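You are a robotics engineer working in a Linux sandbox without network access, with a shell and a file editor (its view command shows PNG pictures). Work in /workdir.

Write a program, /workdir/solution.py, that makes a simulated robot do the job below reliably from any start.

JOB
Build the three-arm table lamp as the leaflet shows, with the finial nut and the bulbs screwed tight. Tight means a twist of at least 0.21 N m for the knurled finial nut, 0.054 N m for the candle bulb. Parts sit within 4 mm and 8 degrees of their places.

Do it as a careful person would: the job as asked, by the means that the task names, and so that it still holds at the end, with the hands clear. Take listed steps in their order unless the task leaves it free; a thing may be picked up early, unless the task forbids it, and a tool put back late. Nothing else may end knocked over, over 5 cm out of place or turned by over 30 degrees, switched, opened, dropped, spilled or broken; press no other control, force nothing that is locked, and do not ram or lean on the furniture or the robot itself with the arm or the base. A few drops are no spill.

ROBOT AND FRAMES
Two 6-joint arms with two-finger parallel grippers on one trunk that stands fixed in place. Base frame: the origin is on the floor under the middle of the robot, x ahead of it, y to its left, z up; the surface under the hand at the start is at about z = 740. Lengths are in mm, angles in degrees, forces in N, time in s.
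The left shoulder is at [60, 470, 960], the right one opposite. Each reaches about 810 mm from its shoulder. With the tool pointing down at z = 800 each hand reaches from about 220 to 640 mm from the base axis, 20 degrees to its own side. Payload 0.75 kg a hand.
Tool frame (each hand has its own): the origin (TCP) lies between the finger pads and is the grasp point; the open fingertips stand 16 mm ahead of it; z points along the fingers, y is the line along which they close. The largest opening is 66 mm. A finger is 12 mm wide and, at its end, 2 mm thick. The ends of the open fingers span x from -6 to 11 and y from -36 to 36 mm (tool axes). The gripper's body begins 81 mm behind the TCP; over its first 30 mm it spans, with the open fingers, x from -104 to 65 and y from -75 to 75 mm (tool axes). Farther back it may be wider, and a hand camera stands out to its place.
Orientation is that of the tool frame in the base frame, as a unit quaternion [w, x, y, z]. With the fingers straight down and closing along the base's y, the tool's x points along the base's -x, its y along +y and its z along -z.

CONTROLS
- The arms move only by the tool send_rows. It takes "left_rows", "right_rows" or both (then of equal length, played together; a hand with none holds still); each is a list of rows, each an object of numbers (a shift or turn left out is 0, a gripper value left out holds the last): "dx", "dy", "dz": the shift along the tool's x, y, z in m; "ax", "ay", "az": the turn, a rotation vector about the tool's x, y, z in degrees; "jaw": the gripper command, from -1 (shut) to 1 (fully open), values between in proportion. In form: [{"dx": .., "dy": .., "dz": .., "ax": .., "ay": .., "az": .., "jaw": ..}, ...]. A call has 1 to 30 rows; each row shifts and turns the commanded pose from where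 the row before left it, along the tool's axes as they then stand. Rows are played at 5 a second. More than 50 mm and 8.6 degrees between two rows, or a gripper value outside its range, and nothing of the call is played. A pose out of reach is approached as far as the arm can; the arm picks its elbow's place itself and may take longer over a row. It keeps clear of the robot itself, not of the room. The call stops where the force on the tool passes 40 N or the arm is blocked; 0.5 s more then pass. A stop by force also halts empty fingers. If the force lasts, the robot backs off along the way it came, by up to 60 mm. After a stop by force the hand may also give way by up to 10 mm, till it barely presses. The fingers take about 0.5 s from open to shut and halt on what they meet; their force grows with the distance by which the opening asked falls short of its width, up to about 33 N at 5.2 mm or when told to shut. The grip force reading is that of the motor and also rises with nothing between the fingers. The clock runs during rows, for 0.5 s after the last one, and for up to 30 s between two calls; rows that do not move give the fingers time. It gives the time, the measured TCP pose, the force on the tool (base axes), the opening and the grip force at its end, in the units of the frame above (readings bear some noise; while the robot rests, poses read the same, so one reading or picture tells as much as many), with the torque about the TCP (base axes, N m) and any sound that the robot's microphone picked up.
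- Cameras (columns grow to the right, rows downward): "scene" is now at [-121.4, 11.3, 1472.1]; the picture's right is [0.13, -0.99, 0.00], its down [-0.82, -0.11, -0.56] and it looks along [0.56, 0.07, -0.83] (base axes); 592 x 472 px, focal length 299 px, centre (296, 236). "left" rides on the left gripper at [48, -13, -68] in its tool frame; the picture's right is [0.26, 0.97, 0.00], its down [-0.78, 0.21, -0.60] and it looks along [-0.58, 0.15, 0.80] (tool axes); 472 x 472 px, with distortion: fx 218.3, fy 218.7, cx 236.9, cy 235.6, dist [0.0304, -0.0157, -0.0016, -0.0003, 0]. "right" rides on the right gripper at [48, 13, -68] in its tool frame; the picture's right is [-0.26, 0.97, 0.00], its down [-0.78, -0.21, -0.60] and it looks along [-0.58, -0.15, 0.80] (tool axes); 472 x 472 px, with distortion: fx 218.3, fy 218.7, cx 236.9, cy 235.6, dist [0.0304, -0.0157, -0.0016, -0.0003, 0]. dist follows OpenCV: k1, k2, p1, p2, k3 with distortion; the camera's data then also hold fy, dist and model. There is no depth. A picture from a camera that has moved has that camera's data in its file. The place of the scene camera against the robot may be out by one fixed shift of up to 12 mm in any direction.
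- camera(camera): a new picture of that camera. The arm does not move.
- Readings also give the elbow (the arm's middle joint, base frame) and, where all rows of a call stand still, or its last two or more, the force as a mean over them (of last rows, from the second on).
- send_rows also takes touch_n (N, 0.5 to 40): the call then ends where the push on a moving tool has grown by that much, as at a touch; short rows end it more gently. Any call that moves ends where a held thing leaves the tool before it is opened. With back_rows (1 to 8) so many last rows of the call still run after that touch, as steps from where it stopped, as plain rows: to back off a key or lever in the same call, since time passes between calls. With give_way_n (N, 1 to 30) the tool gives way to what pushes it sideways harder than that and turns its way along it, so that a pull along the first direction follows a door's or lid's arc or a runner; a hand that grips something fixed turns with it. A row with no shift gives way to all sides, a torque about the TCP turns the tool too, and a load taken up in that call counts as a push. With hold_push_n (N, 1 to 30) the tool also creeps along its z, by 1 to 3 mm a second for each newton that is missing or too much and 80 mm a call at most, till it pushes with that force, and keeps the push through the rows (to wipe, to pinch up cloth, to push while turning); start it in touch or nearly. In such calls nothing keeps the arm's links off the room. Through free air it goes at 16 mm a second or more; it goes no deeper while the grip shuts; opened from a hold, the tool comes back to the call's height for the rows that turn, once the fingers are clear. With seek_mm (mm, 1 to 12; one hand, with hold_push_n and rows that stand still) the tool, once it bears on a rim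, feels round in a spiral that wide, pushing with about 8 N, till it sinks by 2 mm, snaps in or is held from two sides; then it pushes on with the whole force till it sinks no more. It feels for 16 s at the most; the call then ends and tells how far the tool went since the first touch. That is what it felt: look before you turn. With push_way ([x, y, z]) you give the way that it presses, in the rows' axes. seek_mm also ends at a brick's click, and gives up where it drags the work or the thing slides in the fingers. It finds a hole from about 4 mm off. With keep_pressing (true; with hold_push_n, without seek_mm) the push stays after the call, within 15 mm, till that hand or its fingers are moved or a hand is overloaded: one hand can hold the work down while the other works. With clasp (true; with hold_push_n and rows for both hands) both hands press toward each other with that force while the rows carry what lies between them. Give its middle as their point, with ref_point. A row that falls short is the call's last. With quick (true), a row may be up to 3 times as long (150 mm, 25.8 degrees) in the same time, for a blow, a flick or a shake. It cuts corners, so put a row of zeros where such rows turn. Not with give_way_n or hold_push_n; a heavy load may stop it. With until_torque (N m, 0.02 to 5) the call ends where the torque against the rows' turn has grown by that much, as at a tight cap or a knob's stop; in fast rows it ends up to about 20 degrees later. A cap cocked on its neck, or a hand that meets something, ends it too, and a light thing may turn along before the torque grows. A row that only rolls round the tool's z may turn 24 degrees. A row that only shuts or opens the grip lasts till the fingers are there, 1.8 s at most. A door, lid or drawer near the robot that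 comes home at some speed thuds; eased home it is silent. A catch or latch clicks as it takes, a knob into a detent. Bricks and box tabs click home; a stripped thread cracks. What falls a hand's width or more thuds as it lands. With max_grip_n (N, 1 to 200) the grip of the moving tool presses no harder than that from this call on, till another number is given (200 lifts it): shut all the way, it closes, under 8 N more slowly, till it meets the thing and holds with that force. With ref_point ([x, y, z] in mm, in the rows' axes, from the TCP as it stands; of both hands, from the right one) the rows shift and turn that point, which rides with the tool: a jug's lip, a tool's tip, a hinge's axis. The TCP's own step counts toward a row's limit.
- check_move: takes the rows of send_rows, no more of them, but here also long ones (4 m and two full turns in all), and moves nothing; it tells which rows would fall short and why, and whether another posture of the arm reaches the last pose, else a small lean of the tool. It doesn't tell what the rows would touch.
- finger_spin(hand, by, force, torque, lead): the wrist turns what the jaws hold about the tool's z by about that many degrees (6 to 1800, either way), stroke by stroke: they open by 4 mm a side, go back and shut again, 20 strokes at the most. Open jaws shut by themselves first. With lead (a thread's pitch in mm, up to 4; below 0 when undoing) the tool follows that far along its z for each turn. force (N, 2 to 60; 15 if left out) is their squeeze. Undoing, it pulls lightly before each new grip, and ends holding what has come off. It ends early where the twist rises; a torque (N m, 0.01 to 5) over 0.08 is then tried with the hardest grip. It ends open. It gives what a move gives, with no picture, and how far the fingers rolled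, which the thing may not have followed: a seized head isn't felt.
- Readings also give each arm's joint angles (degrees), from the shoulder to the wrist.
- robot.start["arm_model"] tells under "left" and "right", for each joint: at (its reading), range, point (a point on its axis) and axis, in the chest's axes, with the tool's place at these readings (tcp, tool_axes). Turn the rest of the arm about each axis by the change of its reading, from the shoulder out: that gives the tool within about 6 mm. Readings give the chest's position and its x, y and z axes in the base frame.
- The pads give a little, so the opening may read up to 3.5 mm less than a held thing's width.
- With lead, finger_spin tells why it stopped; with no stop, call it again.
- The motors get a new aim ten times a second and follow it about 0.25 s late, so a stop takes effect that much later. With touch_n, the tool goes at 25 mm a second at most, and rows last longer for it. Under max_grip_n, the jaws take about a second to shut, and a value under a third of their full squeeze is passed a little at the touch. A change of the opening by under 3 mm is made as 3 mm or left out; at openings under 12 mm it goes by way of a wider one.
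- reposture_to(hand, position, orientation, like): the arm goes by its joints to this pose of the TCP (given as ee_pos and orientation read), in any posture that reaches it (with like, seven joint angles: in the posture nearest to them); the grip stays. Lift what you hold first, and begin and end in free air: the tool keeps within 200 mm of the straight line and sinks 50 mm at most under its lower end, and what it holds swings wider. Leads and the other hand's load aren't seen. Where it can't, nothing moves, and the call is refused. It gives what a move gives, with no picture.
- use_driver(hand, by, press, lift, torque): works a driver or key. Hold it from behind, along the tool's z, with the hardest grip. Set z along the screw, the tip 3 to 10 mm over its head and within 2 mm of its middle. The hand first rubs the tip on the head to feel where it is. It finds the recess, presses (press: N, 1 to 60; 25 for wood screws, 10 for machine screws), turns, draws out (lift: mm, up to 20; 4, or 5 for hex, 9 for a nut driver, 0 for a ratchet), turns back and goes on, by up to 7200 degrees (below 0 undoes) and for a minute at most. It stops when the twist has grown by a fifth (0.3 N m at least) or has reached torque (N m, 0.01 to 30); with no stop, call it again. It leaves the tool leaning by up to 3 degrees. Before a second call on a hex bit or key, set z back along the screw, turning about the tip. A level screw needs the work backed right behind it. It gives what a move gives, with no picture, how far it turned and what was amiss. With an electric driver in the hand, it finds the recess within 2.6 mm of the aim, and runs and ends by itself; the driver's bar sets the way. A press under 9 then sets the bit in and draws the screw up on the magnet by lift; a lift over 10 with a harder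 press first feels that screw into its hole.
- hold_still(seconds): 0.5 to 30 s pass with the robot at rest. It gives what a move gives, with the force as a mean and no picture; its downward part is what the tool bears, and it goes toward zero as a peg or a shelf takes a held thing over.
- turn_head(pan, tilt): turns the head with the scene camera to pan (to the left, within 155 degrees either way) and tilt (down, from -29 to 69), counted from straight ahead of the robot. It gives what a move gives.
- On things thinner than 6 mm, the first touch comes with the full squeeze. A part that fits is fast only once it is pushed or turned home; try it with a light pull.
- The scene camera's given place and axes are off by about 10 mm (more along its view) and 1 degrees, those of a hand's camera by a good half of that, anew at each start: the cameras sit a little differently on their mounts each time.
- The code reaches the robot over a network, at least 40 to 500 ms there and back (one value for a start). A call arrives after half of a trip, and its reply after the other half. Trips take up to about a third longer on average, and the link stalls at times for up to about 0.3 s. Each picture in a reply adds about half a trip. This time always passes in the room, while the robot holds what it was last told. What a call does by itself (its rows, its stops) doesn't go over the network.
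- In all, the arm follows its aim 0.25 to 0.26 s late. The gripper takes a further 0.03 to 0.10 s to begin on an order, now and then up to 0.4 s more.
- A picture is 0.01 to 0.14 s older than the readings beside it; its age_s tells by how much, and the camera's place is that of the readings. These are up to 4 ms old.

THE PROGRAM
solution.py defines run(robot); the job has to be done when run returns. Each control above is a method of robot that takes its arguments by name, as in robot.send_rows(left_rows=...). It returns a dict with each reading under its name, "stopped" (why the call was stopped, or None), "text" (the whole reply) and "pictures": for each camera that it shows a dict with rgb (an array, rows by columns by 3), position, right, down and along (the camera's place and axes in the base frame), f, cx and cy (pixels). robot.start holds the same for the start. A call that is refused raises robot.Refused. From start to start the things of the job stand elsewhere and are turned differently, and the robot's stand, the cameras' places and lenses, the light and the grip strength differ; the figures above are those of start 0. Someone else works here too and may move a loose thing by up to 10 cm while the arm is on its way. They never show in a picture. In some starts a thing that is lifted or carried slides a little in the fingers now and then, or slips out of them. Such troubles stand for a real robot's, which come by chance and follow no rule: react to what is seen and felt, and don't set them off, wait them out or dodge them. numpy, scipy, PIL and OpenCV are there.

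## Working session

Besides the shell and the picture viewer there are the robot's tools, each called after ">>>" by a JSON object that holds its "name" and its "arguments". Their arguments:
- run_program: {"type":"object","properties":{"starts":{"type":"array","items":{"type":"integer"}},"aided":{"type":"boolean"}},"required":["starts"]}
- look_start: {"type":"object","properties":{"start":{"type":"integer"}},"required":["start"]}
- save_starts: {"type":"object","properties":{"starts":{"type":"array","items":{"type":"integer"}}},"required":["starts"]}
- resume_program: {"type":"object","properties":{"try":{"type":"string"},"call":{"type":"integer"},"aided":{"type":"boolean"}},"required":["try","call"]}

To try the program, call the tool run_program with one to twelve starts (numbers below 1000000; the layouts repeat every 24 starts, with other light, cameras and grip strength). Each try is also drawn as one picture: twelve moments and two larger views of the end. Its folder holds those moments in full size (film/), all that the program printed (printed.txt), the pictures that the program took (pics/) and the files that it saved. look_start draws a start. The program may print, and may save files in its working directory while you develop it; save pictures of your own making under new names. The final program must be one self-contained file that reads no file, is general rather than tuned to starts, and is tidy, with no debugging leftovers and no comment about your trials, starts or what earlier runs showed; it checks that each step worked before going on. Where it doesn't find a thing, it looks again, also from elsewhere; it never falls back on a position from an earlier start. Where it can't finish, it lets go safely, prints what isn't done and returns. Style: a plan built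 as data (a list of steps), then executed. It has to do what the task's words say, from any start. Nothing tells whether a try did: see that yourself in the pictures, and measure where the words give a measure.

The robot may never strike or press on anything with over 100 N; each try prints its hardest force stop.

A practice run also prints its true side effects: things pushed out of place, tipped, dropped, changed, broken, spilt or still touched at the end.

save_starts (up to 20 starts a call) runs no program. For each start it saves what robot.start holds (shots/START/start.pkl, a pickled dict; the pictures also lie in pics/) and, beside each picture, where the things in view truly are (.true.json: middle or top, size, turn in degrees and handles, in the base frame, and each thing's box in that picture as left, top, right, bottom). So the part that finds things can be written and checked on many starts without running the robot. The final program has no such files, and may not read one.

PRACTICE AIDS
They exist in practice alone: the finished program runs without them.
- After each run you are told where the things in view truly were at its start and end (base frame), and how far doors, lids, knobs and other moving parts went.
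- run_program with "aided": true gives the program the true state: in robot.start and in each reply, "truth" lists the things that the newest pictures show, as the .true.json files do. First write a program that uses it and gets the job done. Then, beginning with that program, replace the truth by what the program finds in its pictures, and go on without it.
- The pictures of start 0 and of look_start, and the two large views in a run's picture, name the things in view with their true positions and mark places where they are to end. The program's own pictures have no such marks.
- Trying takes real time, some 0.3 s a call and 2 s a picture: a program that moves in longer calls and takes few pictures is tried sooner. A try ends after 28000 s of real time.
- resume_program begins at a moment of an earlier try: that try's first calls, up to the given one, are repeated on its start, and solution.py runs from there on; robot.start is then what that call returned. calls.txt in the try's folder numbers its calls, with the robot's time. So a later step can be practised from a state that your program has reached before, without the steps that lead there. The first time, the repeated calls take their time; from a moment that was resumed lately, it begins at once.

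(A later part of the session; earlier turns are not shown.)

View /workdir/runs/055_start22/film.png

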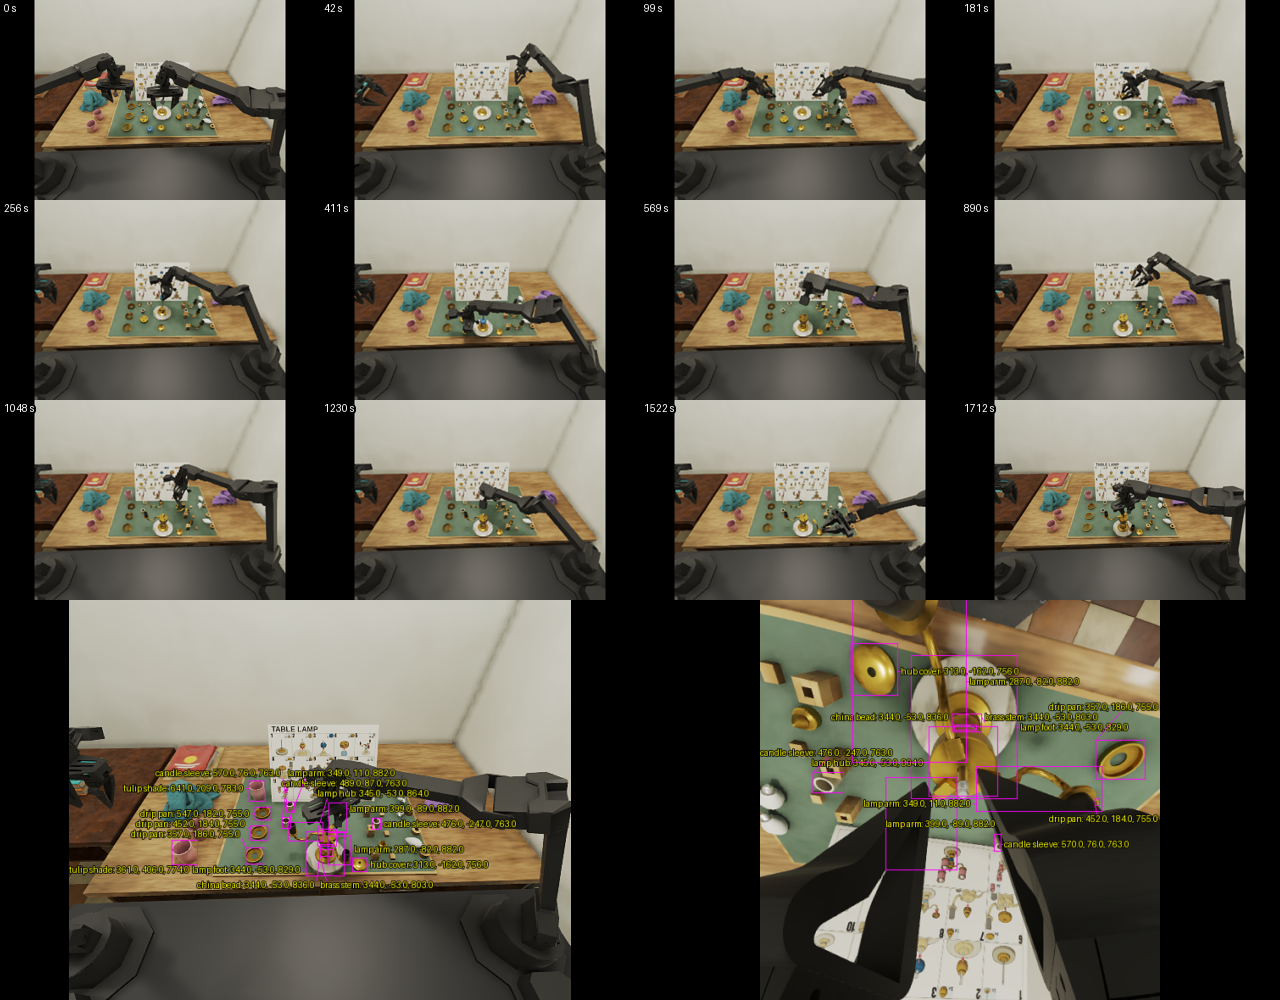

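```bash
cd /workdir/dev; ls; ls src; wc -l src/*; cat build.py; cat exp/mishap.py
```

```text
a.png
a10.png
a21.png
a23.png
a5.png
a6.png
b.png
ba0.pkl
ba1.pkl
ba1.txt
ba2.pkl
ba2.txt
build.py
c.png
cal0.pkl
cal_006_start0.pkl
cal_007_start0.pkl
cal_007_start10.pkl
cal_007_start13.pkl
cal_007_start14.pkl
cal_007_start19.pkl
cal_007_start20.pkl
cal_007_start21.pkl
cal_007_start23.pkl
cal_007_start3.pkl
cal_007_start5.pkl
cal_007_start6.pkl
cal_007_start9.pkl
d.png
d1.png
d1.txt
d2.png
d2.txt
dry.py
e1.py
e2.py
e3.py
e4.py
e5.py
e6.py
ed.py
exp
found_0.pkl
found_10.pkl
found_13.pkl
found_14.pkl
found_19.pkl
found_20.pkl
found_21.pkl
found_23.pkl
found_3.pkl
found_5.pkl
found_6.pkl
found_9.pkl
harness.py
ins.py
keep2.pkl
last.py
lg.sh
lib.py
m0.png
m1.png
mkrooms.py
o1.txt
o2.txt
old
poses.pkl
refine.py
room_0.pkl
room_10.pkl
room_13.pkl
room_14.pkl
room_19.pkl
room_20.pkl
room_21.pkl
room_23.pkl
room_3.pkl
room_5.pkl
room_6.pkl
room_9.pkl
sam.pkl
seq.pkl
src
src_041
src_045
src_049
src_050
src_053
src_054
src_old
st.py
state_b.pkl
state_c.pkl
state_d.pkl
state_e.pkl
state_f.pkl
state_g.pkl
state_h.pkl
state_j.pkl
state_k.pkl
state_l.pkl
state_m.pkl
state_n.pkl
state_o.pkl
state_p.pkl
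state_q.pkl
state_r.pkl
state_s.pkl
state_t.pkl
state_u.pkl
state_v.pkl
state_w.pkl
state_x.pkl
state_y.pkl
t1.py
t10.py
t11.py
t12.py
t13.py
t14.py
t15.py
t16.py
t17.py
t18.py
t19.py
t2.py
t20.py
t21.py
t22.py
t3.py
t4.py
t5.py
t6.py
t7.py
t8.py
t9.py
tr.sh
tr_006_start0.pkl
tr_006_start1.pkl
tr_006_start2.pkl
tr_007_start0.pkl
tr_007_start14.pkl
tr_007_start3.pkl
tr_007_start5.pkl
tw.sh
v.py
v2.py
why.pkl
why.py
why2.py
wrap.py
00_head.py
10_geometry.py
20_arm.py
25_shapes.py
30_view.py
35_calibrate.py
40_fit.py
42_find.py
45_room.py
50_hand.py
55_grasp.py
60_planner.py
70_job.py
    22 src/00_head.py
    67 src/10_geometry.py
    85 src/20_arm.py
   273 src/25_shapes.py
    87 src/30_view.py
   119 src/35_calibrate.py
   163 src/40_fit.py
   153 src/42_find.py
   150 src/45_room.py
   150 src/50_hand.py
   168 src/55_grasp.py
   299 src/60_planner.py
   568 src/70_job.py
  2304 total
"""build.py final | dev [stop] [RUN:STEP[:STOP] ...] | exp RUN STEP FILE"""
import sys,glob,pickle
code=''.join(open(f).read() for f in sorted(glob.glob('/workdir/dev/src/*.py'))); a=sys.argv[1:]
def entry(run,step,stop=99):
    f=f'/workdir/runs/{run}/state_{step}.pkl'; print('resume',run,'call',pickle.load(open(f,'rb'))['n']); return run.split('_')[1],(f,int(step),int(stop))
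if a[0]=='dev':
    stop=[x for x in a[1:] if x.isdigit()]
    code+=f"\nRESUMES,STOP={dict(entry(*x.split(':')) for x in a[1:] if ':' in x)},{stop[0] if stop else 99}\n"+open('/workdir/dev/wrap.py').read()
    code+=''.join(open(x).read() for x in a[1:] if x.endswith('.py'))
if a[0]=='exp':
    code+=f"\nRESUMES,STOP={dict([entry(a[1],a[2])])},99\n"+open('/workdir/dev/wrap.py').read()
    code+=open(a[3]).read()+f"\nJob.experiment=experiment; PLAN[{a[2]}:]=[('experiment',)]; ATTEMPTS=1; Job.give_up=lambda s:None\n"
compile(code,'solution.py','exec'); open('/workdir/solution.py','w').write(code)

START=os.getcwd().split('_')[-1]; _put_on=Worker.put_on; Dev.mishaps=0
def put_on(self,hand,goal,opening):
    part=hand.load
    if part.kind=='shade' and Dev.mishaps==0:
        Dev.mishaps+=1; say('FORCING an offset'); old=Hunch.likeliest; Hunch.likeliest=lambda s:np.array([3.2,2.2,0])
        try: return _put_on(self,hand,replace(goal,slack=20),opening)
        except Trouble: self.foot.lost=True; raise
        finally: Hunch.likeliest=old
    if part.kind=='arm' and Dev.mishaps<2 and Dev.number-1==6+Dev.mishaps:
        Dev.mishaps+=1; say('FORCING a drop'); g=self.planner.nearest_place(part); t=self.planner.direct(part,g); g=replace(g,seat=g.seat@spin(Z,t.spin))
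        self.travel(hand,hand.arm.joints_for(g.tool(part,45))); hand.open(40); hand.way_out=raised(hand.pose,20); hand.shut(200); raise Trouble('dropped')
    return _put_on(self,hand,goal,opening)
Worker.put_on=put_on
```

```bash
cd /workdir/dev; cat src/70*
```

```text
# ------------------------------------------------------------------ handling the parts

# Joint angles, the same for either arm: well above the table, and from which the cameras see all of it.
PARKED = np.array([0.0, -22.0, 108.0, 0.0, 94.0, 0.0])
SURVEY = np.array([[17, -5, 119, -35, 51, -132], [25, 27, 69, -32, 95, -71], [36, 8, 98, -29, 85, -69],
                   [16, 43, 36, 23, 114, -50], [-25, -4, 111, 37, 85, -4], [30, 22, 70, 18, 82, -7],
                   [59, -10, 112, -20, 86, 7], [44, 13, 84, -8, 74, 25], [26, 32, 65, 37, 98, 27],
                   [22, 21, 88, 61, 50, 77], [24, 39, 51, 41, 87, 99], [34, 10, 96, 33, 48, 138]], float)
NEARBY = leaps_along((X, (-9, 0, 9)), (Y, (-9, 0, 9)))
SLIDES = leaps_along((X, (-5, 0, 5)), (Z, (-5, 0, 5)), (4, (-14, 0, 14)))
ASKEW = leaps_along((3, (-9, 0, 9)), (4, (-9, 0, 9)))
SEEN, WELL_SEEN = 0.2, 0.36     # shares of a part's lines that must show
PECKS, PECK_STEP = 18, 2.8


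def pinch(part):
    """The frame in the tool at which the fingers grip a part."""
    return shift(FINGERTIP - UP * grip_on(part).depth)


def visible(part):
    """Which of the six ways to move show in a picture; a ball's tilt doesn't."""
    return np.array([1, 1, 1] + [part.kind != "bead"] * 3)


class Hunch:
    """The odds of a seat being so far from where it was seen.  A camera judges least well along its line of sight."""

    def __init__(self, line_of_sight, play):
        self.play, self.places, along = play, grid_over((-6, -6), (6.1, 6.1), 0.25), unit(line_of_sight * [1, 1, 0])
        self.odds = (5 + (self.places @ along / 1.5) ** 2 + (self.places @ np.cross(UP, along) / 0.9) ** 2) ** -3.5

    def likeliest(self):
        return self.places.reshape(-1, 3)[ndimage.gaussian_filter(self.odds, 2.7 * self.play).argmax()]

    def rule_out(self, place):
        self.odds *= 1 - 0.9 * ramp(length(self.places - place), self.play + 0.4, self.play - 0.4)


class Worker:
    """Finds, takes and puts down parts, and checks each of these by sight and feel."""

    def __init__(self, robot):
        self.hands = [Hand(robot, side) for side in ("left", "right")]
        self.room = self.planner = self.foot = None
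        self.attempt = None     # the tool pose at which a hand last set out to take or leave something

    # Getting about.

    def swing(self, hand, joints, opening=None):
        obstacles, load = self.room.obstacles([hand.load]), hand.load and hand.load.seat_skin
        hand.swing(plan_route(hand.arm, hand.joints, joints, lambda way: obstacles.gap(hand.arm, way, hand.opening, load)),
                   opening)

    def park(self, hand):
        if effort(hand.joints, PARKED) > 40:
            self.swing(hand, PARKED)

    def travel(self, hand, joints, opening=None):
        """Takes a hand to a posture, with the other one out of its way."""
        if np.isnan(joints).any():
            raise Trouble(f"the {hand.side} hand can't reach there")
        self.park(self.hands[hand is self.hands[0]])
        self.swing(hand, joints, opening)

    def back_out(self, hand, speed=0.4):
        way_out, hand.way_out = hand.way_out, None
        if way_out is not None:
            hand.glide(way_out, speed)

    # Looking.

    def look_from(self, hand, postures):
        views = []
        for joints in postures:
            try:
                self.travel(hand, joints, None if hand.load else FULL_OPENING)
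            except Trouble:
                continue
            views.append(hand.look())
        return views

    def search(self, part):
        """Looks for a part that isn't seen where it should be: first near there, then all over the table."""
        near, find = np.array([*part.middle[:2], MAT_TOP]), self.find_lamp if part is self.foot else self.find_part
        hand = min(self.hands, key=lambda hand: length(near - hand.arm.shoulder) + 400 * bool(hand.load))
        views = self.look_from(hand, self.planner.outlooks(hand, near, 5, 290 if part is self.foot else 190))
        if not find(part, Volume(views, self.room.mat, near - 150, near + 150), WELL_SEEN):
            views += [view for hand in self.hands for view in self.look_from(hand, SURVEY)]
            if not find(part, Volume(views, self.room.mat, *WORK_SPACE), SEEN + 0.05):
                raise Trouble(f"the {part.kind} isn't to be found")
        part.lost = False

    def find_part(self, part, volume, enough):
        for found in volume.find([part.kind], self.room.besides([part]), self.room.fixed, [RESTS]):
            if found.support > enough + 0.04:
                part.seat, part.host, part.fallen = found.seat, None, found.fallen
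                return True
        return part.host is not None and self.find_on_seat(part, nearest_views(volume.views, part.middle, 4), enough - 0.05)

    def find_on_seat(self, part, views, enough):
        """Whether a part shows at its seat.  A shade may stand askew on the rim of its pan, and then counts as loose."""
        turning, may_lean = 2 * (part.kind in ("hub", "arm")), part.kind == "shade"
        found = best_fit([part], views, part.pose, [1.5, 1.5, 2, 2, 2, turning], self.room.besides([part]), ASKEW,
                         may_lean * WELL_SEEN)
        if found.support > enough and may_lean and length(found.step[3:5]) > 6.5:
            part.put(found.motion @ part.pose, None)
        elif found.support > enough:
            part.move(turned_about(part.pose[:3, 3], found.step[5]))
        return found.support > enough

    def find_lamp(self, foot, volume, enough):
        """Tries the lamp, turned every way, where it stood and wherever the colours suit its foot."""
        lamp, axes, fits = self.room.family(foot), shift(foot.pose[:3, 3]), []
        turns = range(-60, 60, 10) if self.planner.mounted("hub") else [0]
        for guess in [foot] + [guesses[0] for guesses in volume.guesses("foot", 0, True)][:3]:
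            leaps = [np.r_[(guess.pose - axes)[:2, 3], 0, 0, 0, turn] for turn in turns]
            views = nearest_views(volume.views, guess.middle, 4)[::-1]
            tried = [fit(lamp, views[-1:], axes, [5, 5, 1, 0, 0, 4], (), (9, 4, 2), leap) for leap in leaps]
            leap = max(tried, key=lambda found: found.support).step
            fits.append(fit(lamp, views, axes, [3, 3, 1, 0, 0, 2], self.room.besides(lamp), leap=leap))
        best = max(fits, key=lambda found: found.support)
        found = best.support > (SEEN + 0.05 if length(best.step[:3]) < 10 else enough)
        if found:
            foot.move(best.motion)
        return found

    def locate(self, part, views):
        """Measures a part that lies on the table.  Drops the earlier pictures if it has moved since."""
        afloat, standing = self.room.mat.afloat(part), abs(part.pose[Z, Z]) > 0.995
        if abs(afloat) < 2.5:
            part.move(shift(0, 0, -afloat))
        tilt, turn = (0.3, 3 * (part.kind in ("hub", "arm"))) if standing else (4, 5)
        spread = [3, 3, 0.8 if abs(afloat) < 2.5 else 3, tilt, tilt, turn]
        found = best_fit([part], views, shift(part.middle), spread, self.room.besides([part]), NEARBY, WELL_SEEN)
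        if len(views) > 1 and found.latest < 0.5 * found.support:
            del views[:-1]
            return self.locate(part, views)
        if found.support < SEEN:
            part.lost = True
            raise Trouble(f"the {part.kind} isn't where it was")
        part.move(found.motion)

    def locate_lamp(self, views, point, host=None, turns=()):
        """Measures the lamp, most exactly at this point, and then the host's play on it."""
        self.foot.move(shift(0, 0, MAT_TOP - self.foot.pose[Z, 3]))
        lamp, axes = self.room.family(self.foot), shift(point)
        turning = 1.5 if any(part.kind == "hub" for part in lamp) else 0
        leaps = [to_step(inverse(axes) @ turned_about(self.foot.middle, turn) @ axes) for turn in turns]
        found = best_fit(lamp, views, axes, [2, 2, 1, 0.3, 0.3, turning], self.room.besides(lamp),
                         [*leaps, *NEARBY], WELL_SEEN + 0.05 if leaps else SEEN + 0.05)
        if found.lines < 60:
            return
        if min(found.support, found.latest + 0.05) < SEEN:
            self.foot.lost = True
            raise Trouble("the lamp isn't where it was")
        self.foot.move(axes @ from_step(found.step * [1, 1, 1, 0, 0, 1]) @ inverse(axes))
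        if host not in (None, self.foot):
            family = self.room.family(host)
            spread, reach = ([0.4, 0.4, 0.4, 0.8, 0.8, 2], 3) if host.kind == "hub" else ([1.5, 1.5, 0.8, 0, 0.4, 1.5], 5)
            pose = fit(family, views, host.pose, spread, self.room.besides(family), (reach, 3, 1.5, 1.2)).motion @ host.pose
            self.foot.move(shift((pose - host.pose)[:3, 3]))
            host.put(pose, host.host)

    def note_load(self, hand, view, spread):
        """Measures how the held part sits in the fingers, and notes how it looks there."""
        part, others = hand.load, self.room.besides([hand.load])
        part.move(fit([part], [view], hand.pose @ pinch(part), visible(part) * spread, others, (5, 2.5, 1.2)).motion)
        hand.tracing = Tracing(part, view, others)

    def examine(self, hand):
        """Looks whether the held part has slid in the fingers, and how far.  Returns the picture."""
        part, view = hand.load, hand.look()
        if hand.opening < grip_on(part).width * 0.6:
            raise Trouble(f"the {part.kind} has left the fingers")
        axes, others, unmoved = hand.pose @ pinch(part), self.room.besides([part]), hand.tracing.kept(view)
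        if unmoved < 0.7:
            spread, leaps = visible(part) * [2.5, 0.5, 2.5, 1, 5, 1], visible(part) * SLIDES
            found = best_fit([hand.tracing], [view], axes, spread, others, leaps, 0.6 * hand.tracing.support)
            if found.support / hand.tracing.support < 0.4 > unmoved:
                found = best_fit([part], [view], axes, spread, others, leaps, 1)
            elif found.support / hand.tracing.support < unmoved + 0.1:
                return view
            part.move(found.motion)
            self.note_load(hand, view, 0.25 * np.abs(found.step))
        return view

    # Taking and putting down.

    def close_on(self, part, transfer):
        """Comes up to a part, measuring it on the way, and grips it."""
        hand, grip, views = transfer.hand, grip_on(part), []
        self.attempt = part.pose @ transfer.grasp
        self.travel(hand, hand.arm.joints_for(backed(self.attempt, 65)), transfer.openings[0])
        hand.way_out = hand.pose
        for distance in (30, 10, 0):
            views.append(hand.look())
            if part in self.room.family(self.foot):
                self.locate_lamp(views[-2:], carried(part.pose, UP * grip.height), part)
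            else:
                self.locate(part, views)
            hand.glide(backed(part.pose @ transfer.grasp, distance), free=distance > 0)
        hand.shut(grip.force)
        if not -5 < hand.opening - grip.width < 3.5:
            hand.open(transfer.openings[0])
            part.lost = part.host is None
            raise Trouble(f"the fingers didn't close on the {part.kind}")

    def take(self, part, transfer):
        hand, lift = transfer.hand, self.planner.lift(part)
        self.close_on(part, transfer)
        miss = to_step(inverse(hand.pose @ pinch(part)) @ part.pose @ transfer.grasp @ pinch(part))
        centred = from_step(miss * [1, 0, 1, 0, 1, 0])      # the fingers have pushed it to their middle
        part.seat, part.host = pinch(part) @ centred @ inverse(transfer.grasp @ pinch(part)), hand
        hand.load, hand.way_out = part, raised(hand.pose, lift)
        self.note_load(hand, hand.look(), [0.7, 0.4, 0.7, 0.7, 1.5, 0.7])
        self.back_out(hand, 0.15)
        self.examine(hand)

    def let_go(self, hand, opening):
        hand.glide(hand.pose, free=False)
        hand.open(opening)
        hand.load, hand.goal, hand.way_out = None, None, backed(hand.pose, 50)
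        self.back_out(hand)

    def set_down(self, hand, goal, opening):
        """Puts the held part on the mat."""
        part = hand.load
        self.travel(hand, hand.arm.joints_for(goal.tool(part, 32)))
        self.examine(hand)
        hand.way_out = hand.pose
        hand.glide(goal.tool(part, 10))
        hand.glide(goal.tool(part, -3), 0.12, free=False)
        self.examine(hand)
        if goal.offset(part)[Z] > 4.5:
            raise Trouble(f"the {part.kind} doesn't come down to the mat")
        part.put(shift(goal.offset(part) * [1, 1, 0]) @ goal.pose, None)
        self.let_go(hand, opening)
        self.locate(part, [hand.look()])

    def put_on(self, hand, goal, opening):
        """Lowers the held part onto its seat on the lamp, feeling for it round where it is seen."""
        part, views, hand.goal = hand.load, [], goal

        def measure():
            views.append(self.examine(hand))
            self.locate_lamp(views[:1] + views[1:][-1:], carried(goal.pose, UP * goal.entry), goal.host)

        self.travel(hand, hand.arm.joints_for(self.planner.viewpoint(hand, goal, goal.tool(part, goal.entry + 32))))
        measure()
        hand.glide(goal.tool(part, goal.entry + 28))
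        hunch = Hunch(part.middle - hand.camera[:3, 3], goal.play)
        for count in range(PECKS):
            hand.way_out, aim = goal.tool(part, goal.entry + 24), hunch.likeliest()
            for above in (13, 5):
                hand.glide(goal.tool(part, goal.entry + above, aim))
                if count % 3 == 0:
                    measure()
            entered = self.peck(hand, goal, aim)
            landing = goal.offset(part) * [1, 1, 0]
            if self.catch_thread(hand, goal) if goal.turn else entered and self.push_home(hand, goal, landing):
                break
            hunch.rule_out(landing)
        else:
            raise Trouble(f"the {part.kind} won't go on")
        part.put(goal.pose, goal.host)
        part.fallen = False
        self.let_go(hand, opening)
        self.confirm(part, hand.look())

    def peck(self, hand, goal, aim):
        """Lowers the held part by small steps till it is held up.  Returns whether it has gone past the entry."""
        part, lags = hand.load, []
        for target in np.arange(goal.offset(part)[Z] - PECK_STEP, goal.entry - 20, -PECK_STEP):
            hand.glide(goal.tool(part, target, aim), 0.12, free=False)
            height = goal.offset(part)[Z]
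            lags.append(height - target)
            if height < goal.entry - 4.5 or lags[-1] - min(lags) > grip_on(part).give + 3 * (height > goal.entry + 2.5):
                break
        return height < max(goal.entry - 4.5, goal.entry / 2 + 0.5)

    def push_home(self, hand, goal, landing):
        """Slides a part that has entered down to its seat, or else off again.  Returns whether it is home."""
        part = hand.load
        for target in [*np.arange(goal.entry - 22, 8, -45), -3.5]:
            hand.glide(goal.tool(part, target, landing), 0.15, free=False)
            self.examine(hand)
            if goal.offset(part)[Z] > (target + 8 if target > 0 else goal.slack):
                hand.glide(goal.tool(part, goal.entry + 13, landing), 0.2, free=False)
                return False
        return True

    def catch_thread(self, hand, goal):
        """Turns the held part on, and tries it with a light pull.  Turns it back if it has come along."""
        centre = hand.load.pose[:3, 3]
        hand.twirl(centre, goal.turn, -2.5, 0.4)
        rest = hand.pose
        hand.glide(raised(rest, 7.5), 0.12, free=False)
        if (hand.pose - rest)[Z, 3] < 3.2 or hand.force[Z] < -10:
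            hand.glide(rest, 0.12, free=False)
            return True
        hand.glide(raised(rest, 14), 0.2, free=False)
        hand.twirl(centre, -goal.turn)
        return False

    def confirm(self, part, view):
        """Checks that a part which has been let go sits on its seat."""
        self.locate_lamp([view], part.middle, part.host)
        part.lost = not self.find_on_seat(part, [view], SEEN)
        if part.lost or part.host is None:
            raise Trouble(f"the {part.kind} isn't on its seat")

    def bring(self, part, goal):
        """Takes a part to its goal, by way of the mat if no one grasp serves at both ends."""
        for _ in range(3):
            if part.host not in self.hands:
                self.take(part, self.planner.next_leg(part, goal)[0])
            transfer, leg = self.planner.next_leg(part, goal)
            turned = replace(leg, seat=leg.seat @ spin(Z, transfer.spin))
            self.attempt = turned.pose @ transfer.grasp
            (self.put_on if leg.host else self.set_down)(transfer.hand, turned, transfer.openings[1])
            if leg is goal:
                return
        raise Trouble(f"the {part.kind} doesn't get to its place")

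    def shove(self, handles, moved, motions, speed):
        """Grips the lamp by one of the handles, and takes a part of it through a row of motions."""
        handle, transfer = self.planner.handle(handles, moved, motions)
        hand = transfer.hand
        self.close_on(handle, transfer)
        poses = motions @ hand.pose
        try:
            hand.trace(poses[1:], speed, free=False)
            lag = (poses[-1] - hand.pose)[:3, 3] * [1, 1, 0]
            if 5 < length(lag) < 35:
                hand.glide(shift(lag) @ poses[-1], speed, free=False)
        finally:
            moved.move(motions[length((poses - hand.pose)[:, :3, 3]).argmin()])
            self.let_go(hand, transfer.openings[1])
        self.locate_lamp([hand.look()], handle.middle, moved)

    def unload(self, for_good=False):
        """Puts down what the hands hold, to be taken anew.  An upright arm is better kept, as it would topple."""
        for part in [hand.load for hand in self.hands if hand.load]:
            if for_good or part.kind != "arm" or part.fallen:
                self.bring(part, self.planner.nearest_place(part))

    def shun_attempt(self):
        if self.attempt is not None:
            self.planner.shunned.append(self.attempt)
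        self.attempt = None

    def back_off(self):
        """After trouble: notes what has left the fingers and whether the lamp may have moved, and leaves tight places."""
        for hand in self.hands:
            part, goal, hand.goal = hand.load, hand.goal, None
            if part and hand.opening < grip_on(part).width * 0.6:
                entered = goal and length(goal.offset(part)[:2]) < 8 and goal.offset(part)[Z] < goal.entry + 3
                part.put(*((goal.pose, goal.host) if entered else (part.pose, None)))
                part.lost, hand.load = True, None
            if hand.way_out is not None:
                self.foot.lost |= length((hand.pose - self.foot.pose)[:2, 3]) < LAMP_RADIUS + 30
                self.back_out(hand, 0.25)

    def regroup(self):
        """Finds what isn't where it was, the lamp first."""
        self.back_off()
        for part in [self.foot, *self.room.parts]:
            if part.lost:
                self.search(part)


# ------------------------------------------------------------------ the job

@dataclass
class Thread:
    pitch: float
    home: float             # the part's height on its host when it is tight
    force: float
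    twist: float            # what it is tightened to, in N m, unless the fingers slip before that
    least: float            # what the job asks for


THREADS = dict(nut=Thread(1.25, 150, 200, 0.285, 0.21), bulb=Thread(2.8, 30.6, 13, 0.12, 0.054))
WRIST_FRICTION, FIRM = 0.035, 0.085     # in N m; a part that takes a firm twist has come down on its seat
SHORT_STROKE, HARD_STROKES = [9] * 5, 7


class Job(Worker):
    """The steps of the plan.  Each can be begun anew after trouble, and does only what is left of it."""

    site = None

    def survey(self):
        """Looks all over the table with both hands, calibrates the arms from these pictures and finds the parts."""
        views = []
        for joints, hand in itertools.product(SURVEY, self.hands):
            hand.swing([joints], FULL_OPENING)
            views.append(hand.look())
        arms = [hand.arm for hand in self.hands]
        spots = calibrate(arms, views)
        for arm in arms:
            balance_colours(arm, views)
        mat, leaflet = Mat(views), leaflet_points(views, spots)
        volume = Volume(views, mat, *WORK_SPACE)
        parts = volume.find(list(Counter(COUNTS).elements()), [], leaflet, FINDING)
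        standing = [part for part in parts if part.kind not in ("arm", "shade") and part.pose[Z, Z] > 0.99]
        bottoms = np.array([part.pose[:3, 3] for part in standing])
        level = levelling(bottoms, mat.floor(bottoms), (4, 2, 1))
        for arm in arms:
            arm.level = level @ arm.level
        for part in parts:
            part.move(level)
        missing = Counter(COUNTS) - Counter(part.kind for part in parts)
        if missing["foot"]:
            raise Trouble("the foot isn't to be found")
        racks = [carried(shift(*part.pose[:2, 3], MAT_TOP) @ spin(Z, bearing(part.pose[:3, X])), SHAPES["rack"].skin)
                 for part in parts if part.kind == "arm"]
        fixed = np.vstack([leaflet, volume.cloths(parts), *racks])
        parts += [Part(kind, shift(bottoms.mean(0)), lost=True) for kind in missing.elements()]
        self.room = Room(mat, parts, fixed)
        self.planner = Planner(self.room, self.hands)
        self.foot = self.planner.foot

    def mount(self, kind, count=1):
        """Sees to it that so many parts of this kind sit on the lamp."""
        if len(self.planner.mounted(kind)) < count:
            if kind == "arm" and count > 1 and not any(hand.load for hand in self.hands):
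                self.turn_hub(self.planner.turn_for_arm())
            self.bring(*self.planner.choose(kind)[1:])

    def set_aside(self, needs_moving):
        for part in [hand.load for hand in self.hands if hand.load] + self.planner.loose():
            if part.host or needs_moving(part):
                self.bring(part, self.planner.place_aside(part, self.site))

    def draw_foot(self):
        """Clears a lane, and slides the foot by its stem to where the hands reach over the whole lamp."""
        if self.site is None:
            self.site = self.planner.site()
        self.set_aside(lambda part: part.kind != "arm" and self.planner.blocks(part, self.site, FOOT_RADIUS + 25))
        for _ in range(3):
            way = (self.site - self.foot.pose[:3, 3]) * [1, 1, 0]
            if length(way) > 7:
                self.shove(self.planner.mounted("stem"), self.foot, shift(np.linspace(0, way, 29)), 0.2)
        self.site = self.foot.pose[:3, 3]

    def make_room(self):
        """Sets aside what would be hard to take once the lamp has its arms."""
        self.set_aside(lambda part: self.planner.in_the_way(part, self.site))

    def turn_hub(self, turn):
        if abs(turn) > 5:
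            motions = turned_about(self.foot.pose[:3, 3], np.linspace(0, turn, 29))
            self.shove(self.planner.mounted("arm"), self.planner.mounted("hub")[0], motions, 0.4)

    def face_arms(self):
        self.turn_hub(self.planner.turn_to_face(self.planner.mounted("hub")[0]))

    def tighten(self, kind):
        """Screws home the part of this kind that was put on last, stroke by stroke."""
        for part in self.room.family(self.foot):
            if part.kind == kind and not part.tight:
                self.screw(part, THREADS[kind])

    def screw(self, part, thread):
        """Runs a part down in long strokes, and goes on in short ones once it resists, so that slipping fingers stay on."""
        hand, grasp, arc = self.planner.stroke(part)
        long_stroke, twists = np.diff(np.linspace(0, arc, int(arc / 50) + 2)), [part.twist]
        self.travel(hand, hand.arm.joints_for(withdrawn(shift(part.pose[:3, 3]) @ grasp, hand)), FULL_OPENING)
        hand.way_out = hand.pose
        self.follow_thread(part, thread, hand.look())
        hand.glide(shift(part.pose[:3, 3] + 4 * UP) @ grasp)
        for _ in range(int((part.seat[Z, 3] - thread.home) / thread.pitch * 360 / arc) + 5 + HARD_STROKES):
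            self.follow_thread(part, thread, hand.look())
            hand.settle(shift(part.pose[:3, 3]) @ grasp)
            hand.shut(thread.force)
            try:
                steps = SHORT_STROKE[:arc // 9] if twists[-1] > FIRM else long_stroke
                turned, twist = self.stroke(hand, part, thread, steps, thread.twist if twists[-1] > FIRM else FIRM)
            finally:
                hand.open(grip_on(part).width + 14)
                hand.way_out = withdrawn(hand.pose, hand)
            twists.append(twist)
            done = twist > thread.twist or np.sum(np.array(twists) > FIRM) > HARD_STROKES
            if done:
                break
            hand.twirl(part.pose[:3, 3], turned, free=True)
            hand.way_out = withdrawn(hand.pose, hand)
        hand.open(FULL_OPENING)
        self.back_out(hand)
        self.follow_thread(part, thread, hand.look())
        part.tight = done and part.seat[Z, 3] < thread.home + 2
        if not part.tight:
            raise Trouble(f"the {part.kind} doesn't get tight")
        if part.twist < thread.least:
            print(f"The {part.kind} isn't quite tight: the fingers slip on it at {part.twist:.2f} N m.")

    def follow_thread(self, part, thread, view):
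        """Measures how far down its thread the part has come."""
        self.locate_lamp([view], part.middle, part.host, turns=(-20, -10))
        found = fit([part], [view], part.pose, [0.3, 0.3, 0.7, 0, 0, 0], self.room.besides([part]), (4, 2, 1.2))
        part.seat = raised(part.seat, max(found.step[Z], thread.home - part.seat[Z, 3]))

    def stroke(self, hand, part, thread, steps, enough):
        """Turns the gripped part clockwise by steps.  Returns how far, and the greatest twist it took near its home."""
        grip, start, turned, sunk, most = grip_on(part), hand.pose, 0.0, 0.0, 0.0
        if abs(hand.opening - grip.width) > 5:
            raise Trouble(f"the fingers didn't close on the {part.kind}")
        centre = carried(start, carried(inverse(start) @ part.pose, UP * grip.height) * [1, 0, 1])
        for step in steps:
            sinking, shares = min(thread.pitch * step / 360, part.seat[Z, 3] - thread.home), np.linspace(0, 1, 12)[1:]
            hand.trace(shift(0, 0, -sunk - sinking * shares) @ turned_about(centre, -turned - step * shares) @ start, 0.8, False)
            part.seat, turned, sunk = raised(part.seat, -sinking), turned + step, sunk + sinking
            if part.seat[Z, 3] < thread.home + 2:
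                most = max(most, -hand.twist - WRIST_FRICTION)
                part.twist = max(part.twist, most)
            if most > enough:
                break
        return turned, most

    def finish(self):
        for hand in self.hands:
            self.park(hand)

    def give_up(self):
        """Puts down what the hands hold, and takes them clear."""
        for action in (self.back_off, lambda: self.unload(for_good=True), self.finish):
            with suppress(Trouble):
                action()


PLAN = [("survey",), ("mount", "stem"), ("mount", "bead"), ("draw_foot",), ("make_room",), ("mount", "hub"),
        *[("mount", "arm", count) for count in (1, 2, 3)], ("face_arms",), ("mount", "cover"), ("mount", "nut"), ("tighten", "nut"),
        *[("mount", kind, count) for kind in ("pan", "sleeve") for count in (1, 2, 3)],
        *[step for count in (1, 2, 3) for step in (("mount", "bulb", count), ("tighten", "bulb"))],
        *[("mount", "shade", count) for count in (1, 2, 3)], ("finish",)]
ATTEMPTS = 6


def carry_out(job, step):
    """Tries a step till it has worked."""
    for attempt in range(ATTEMPTS):
        try:
            if job.room:
                job.regroup()
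            if attempt % 2:
                job.unload()
            getattr(job, step[0])(*step[1:])
            job.attempt = None
            return True
        except Trouble as trouble:
            print("At", *step, "-", trouble)
            job.shun_attempt()
    return False


def run(robot):
    job = Job(robot)
    for number, step in enumerate(PLAN):
        if not carry_out(job, step):
            print("Not done:", "; ".join(" ".join(map(str, left)) for left in PLAN[number:]))
            if job.room:
                job.give_up()
            return
    print("The lamp is built.")
```

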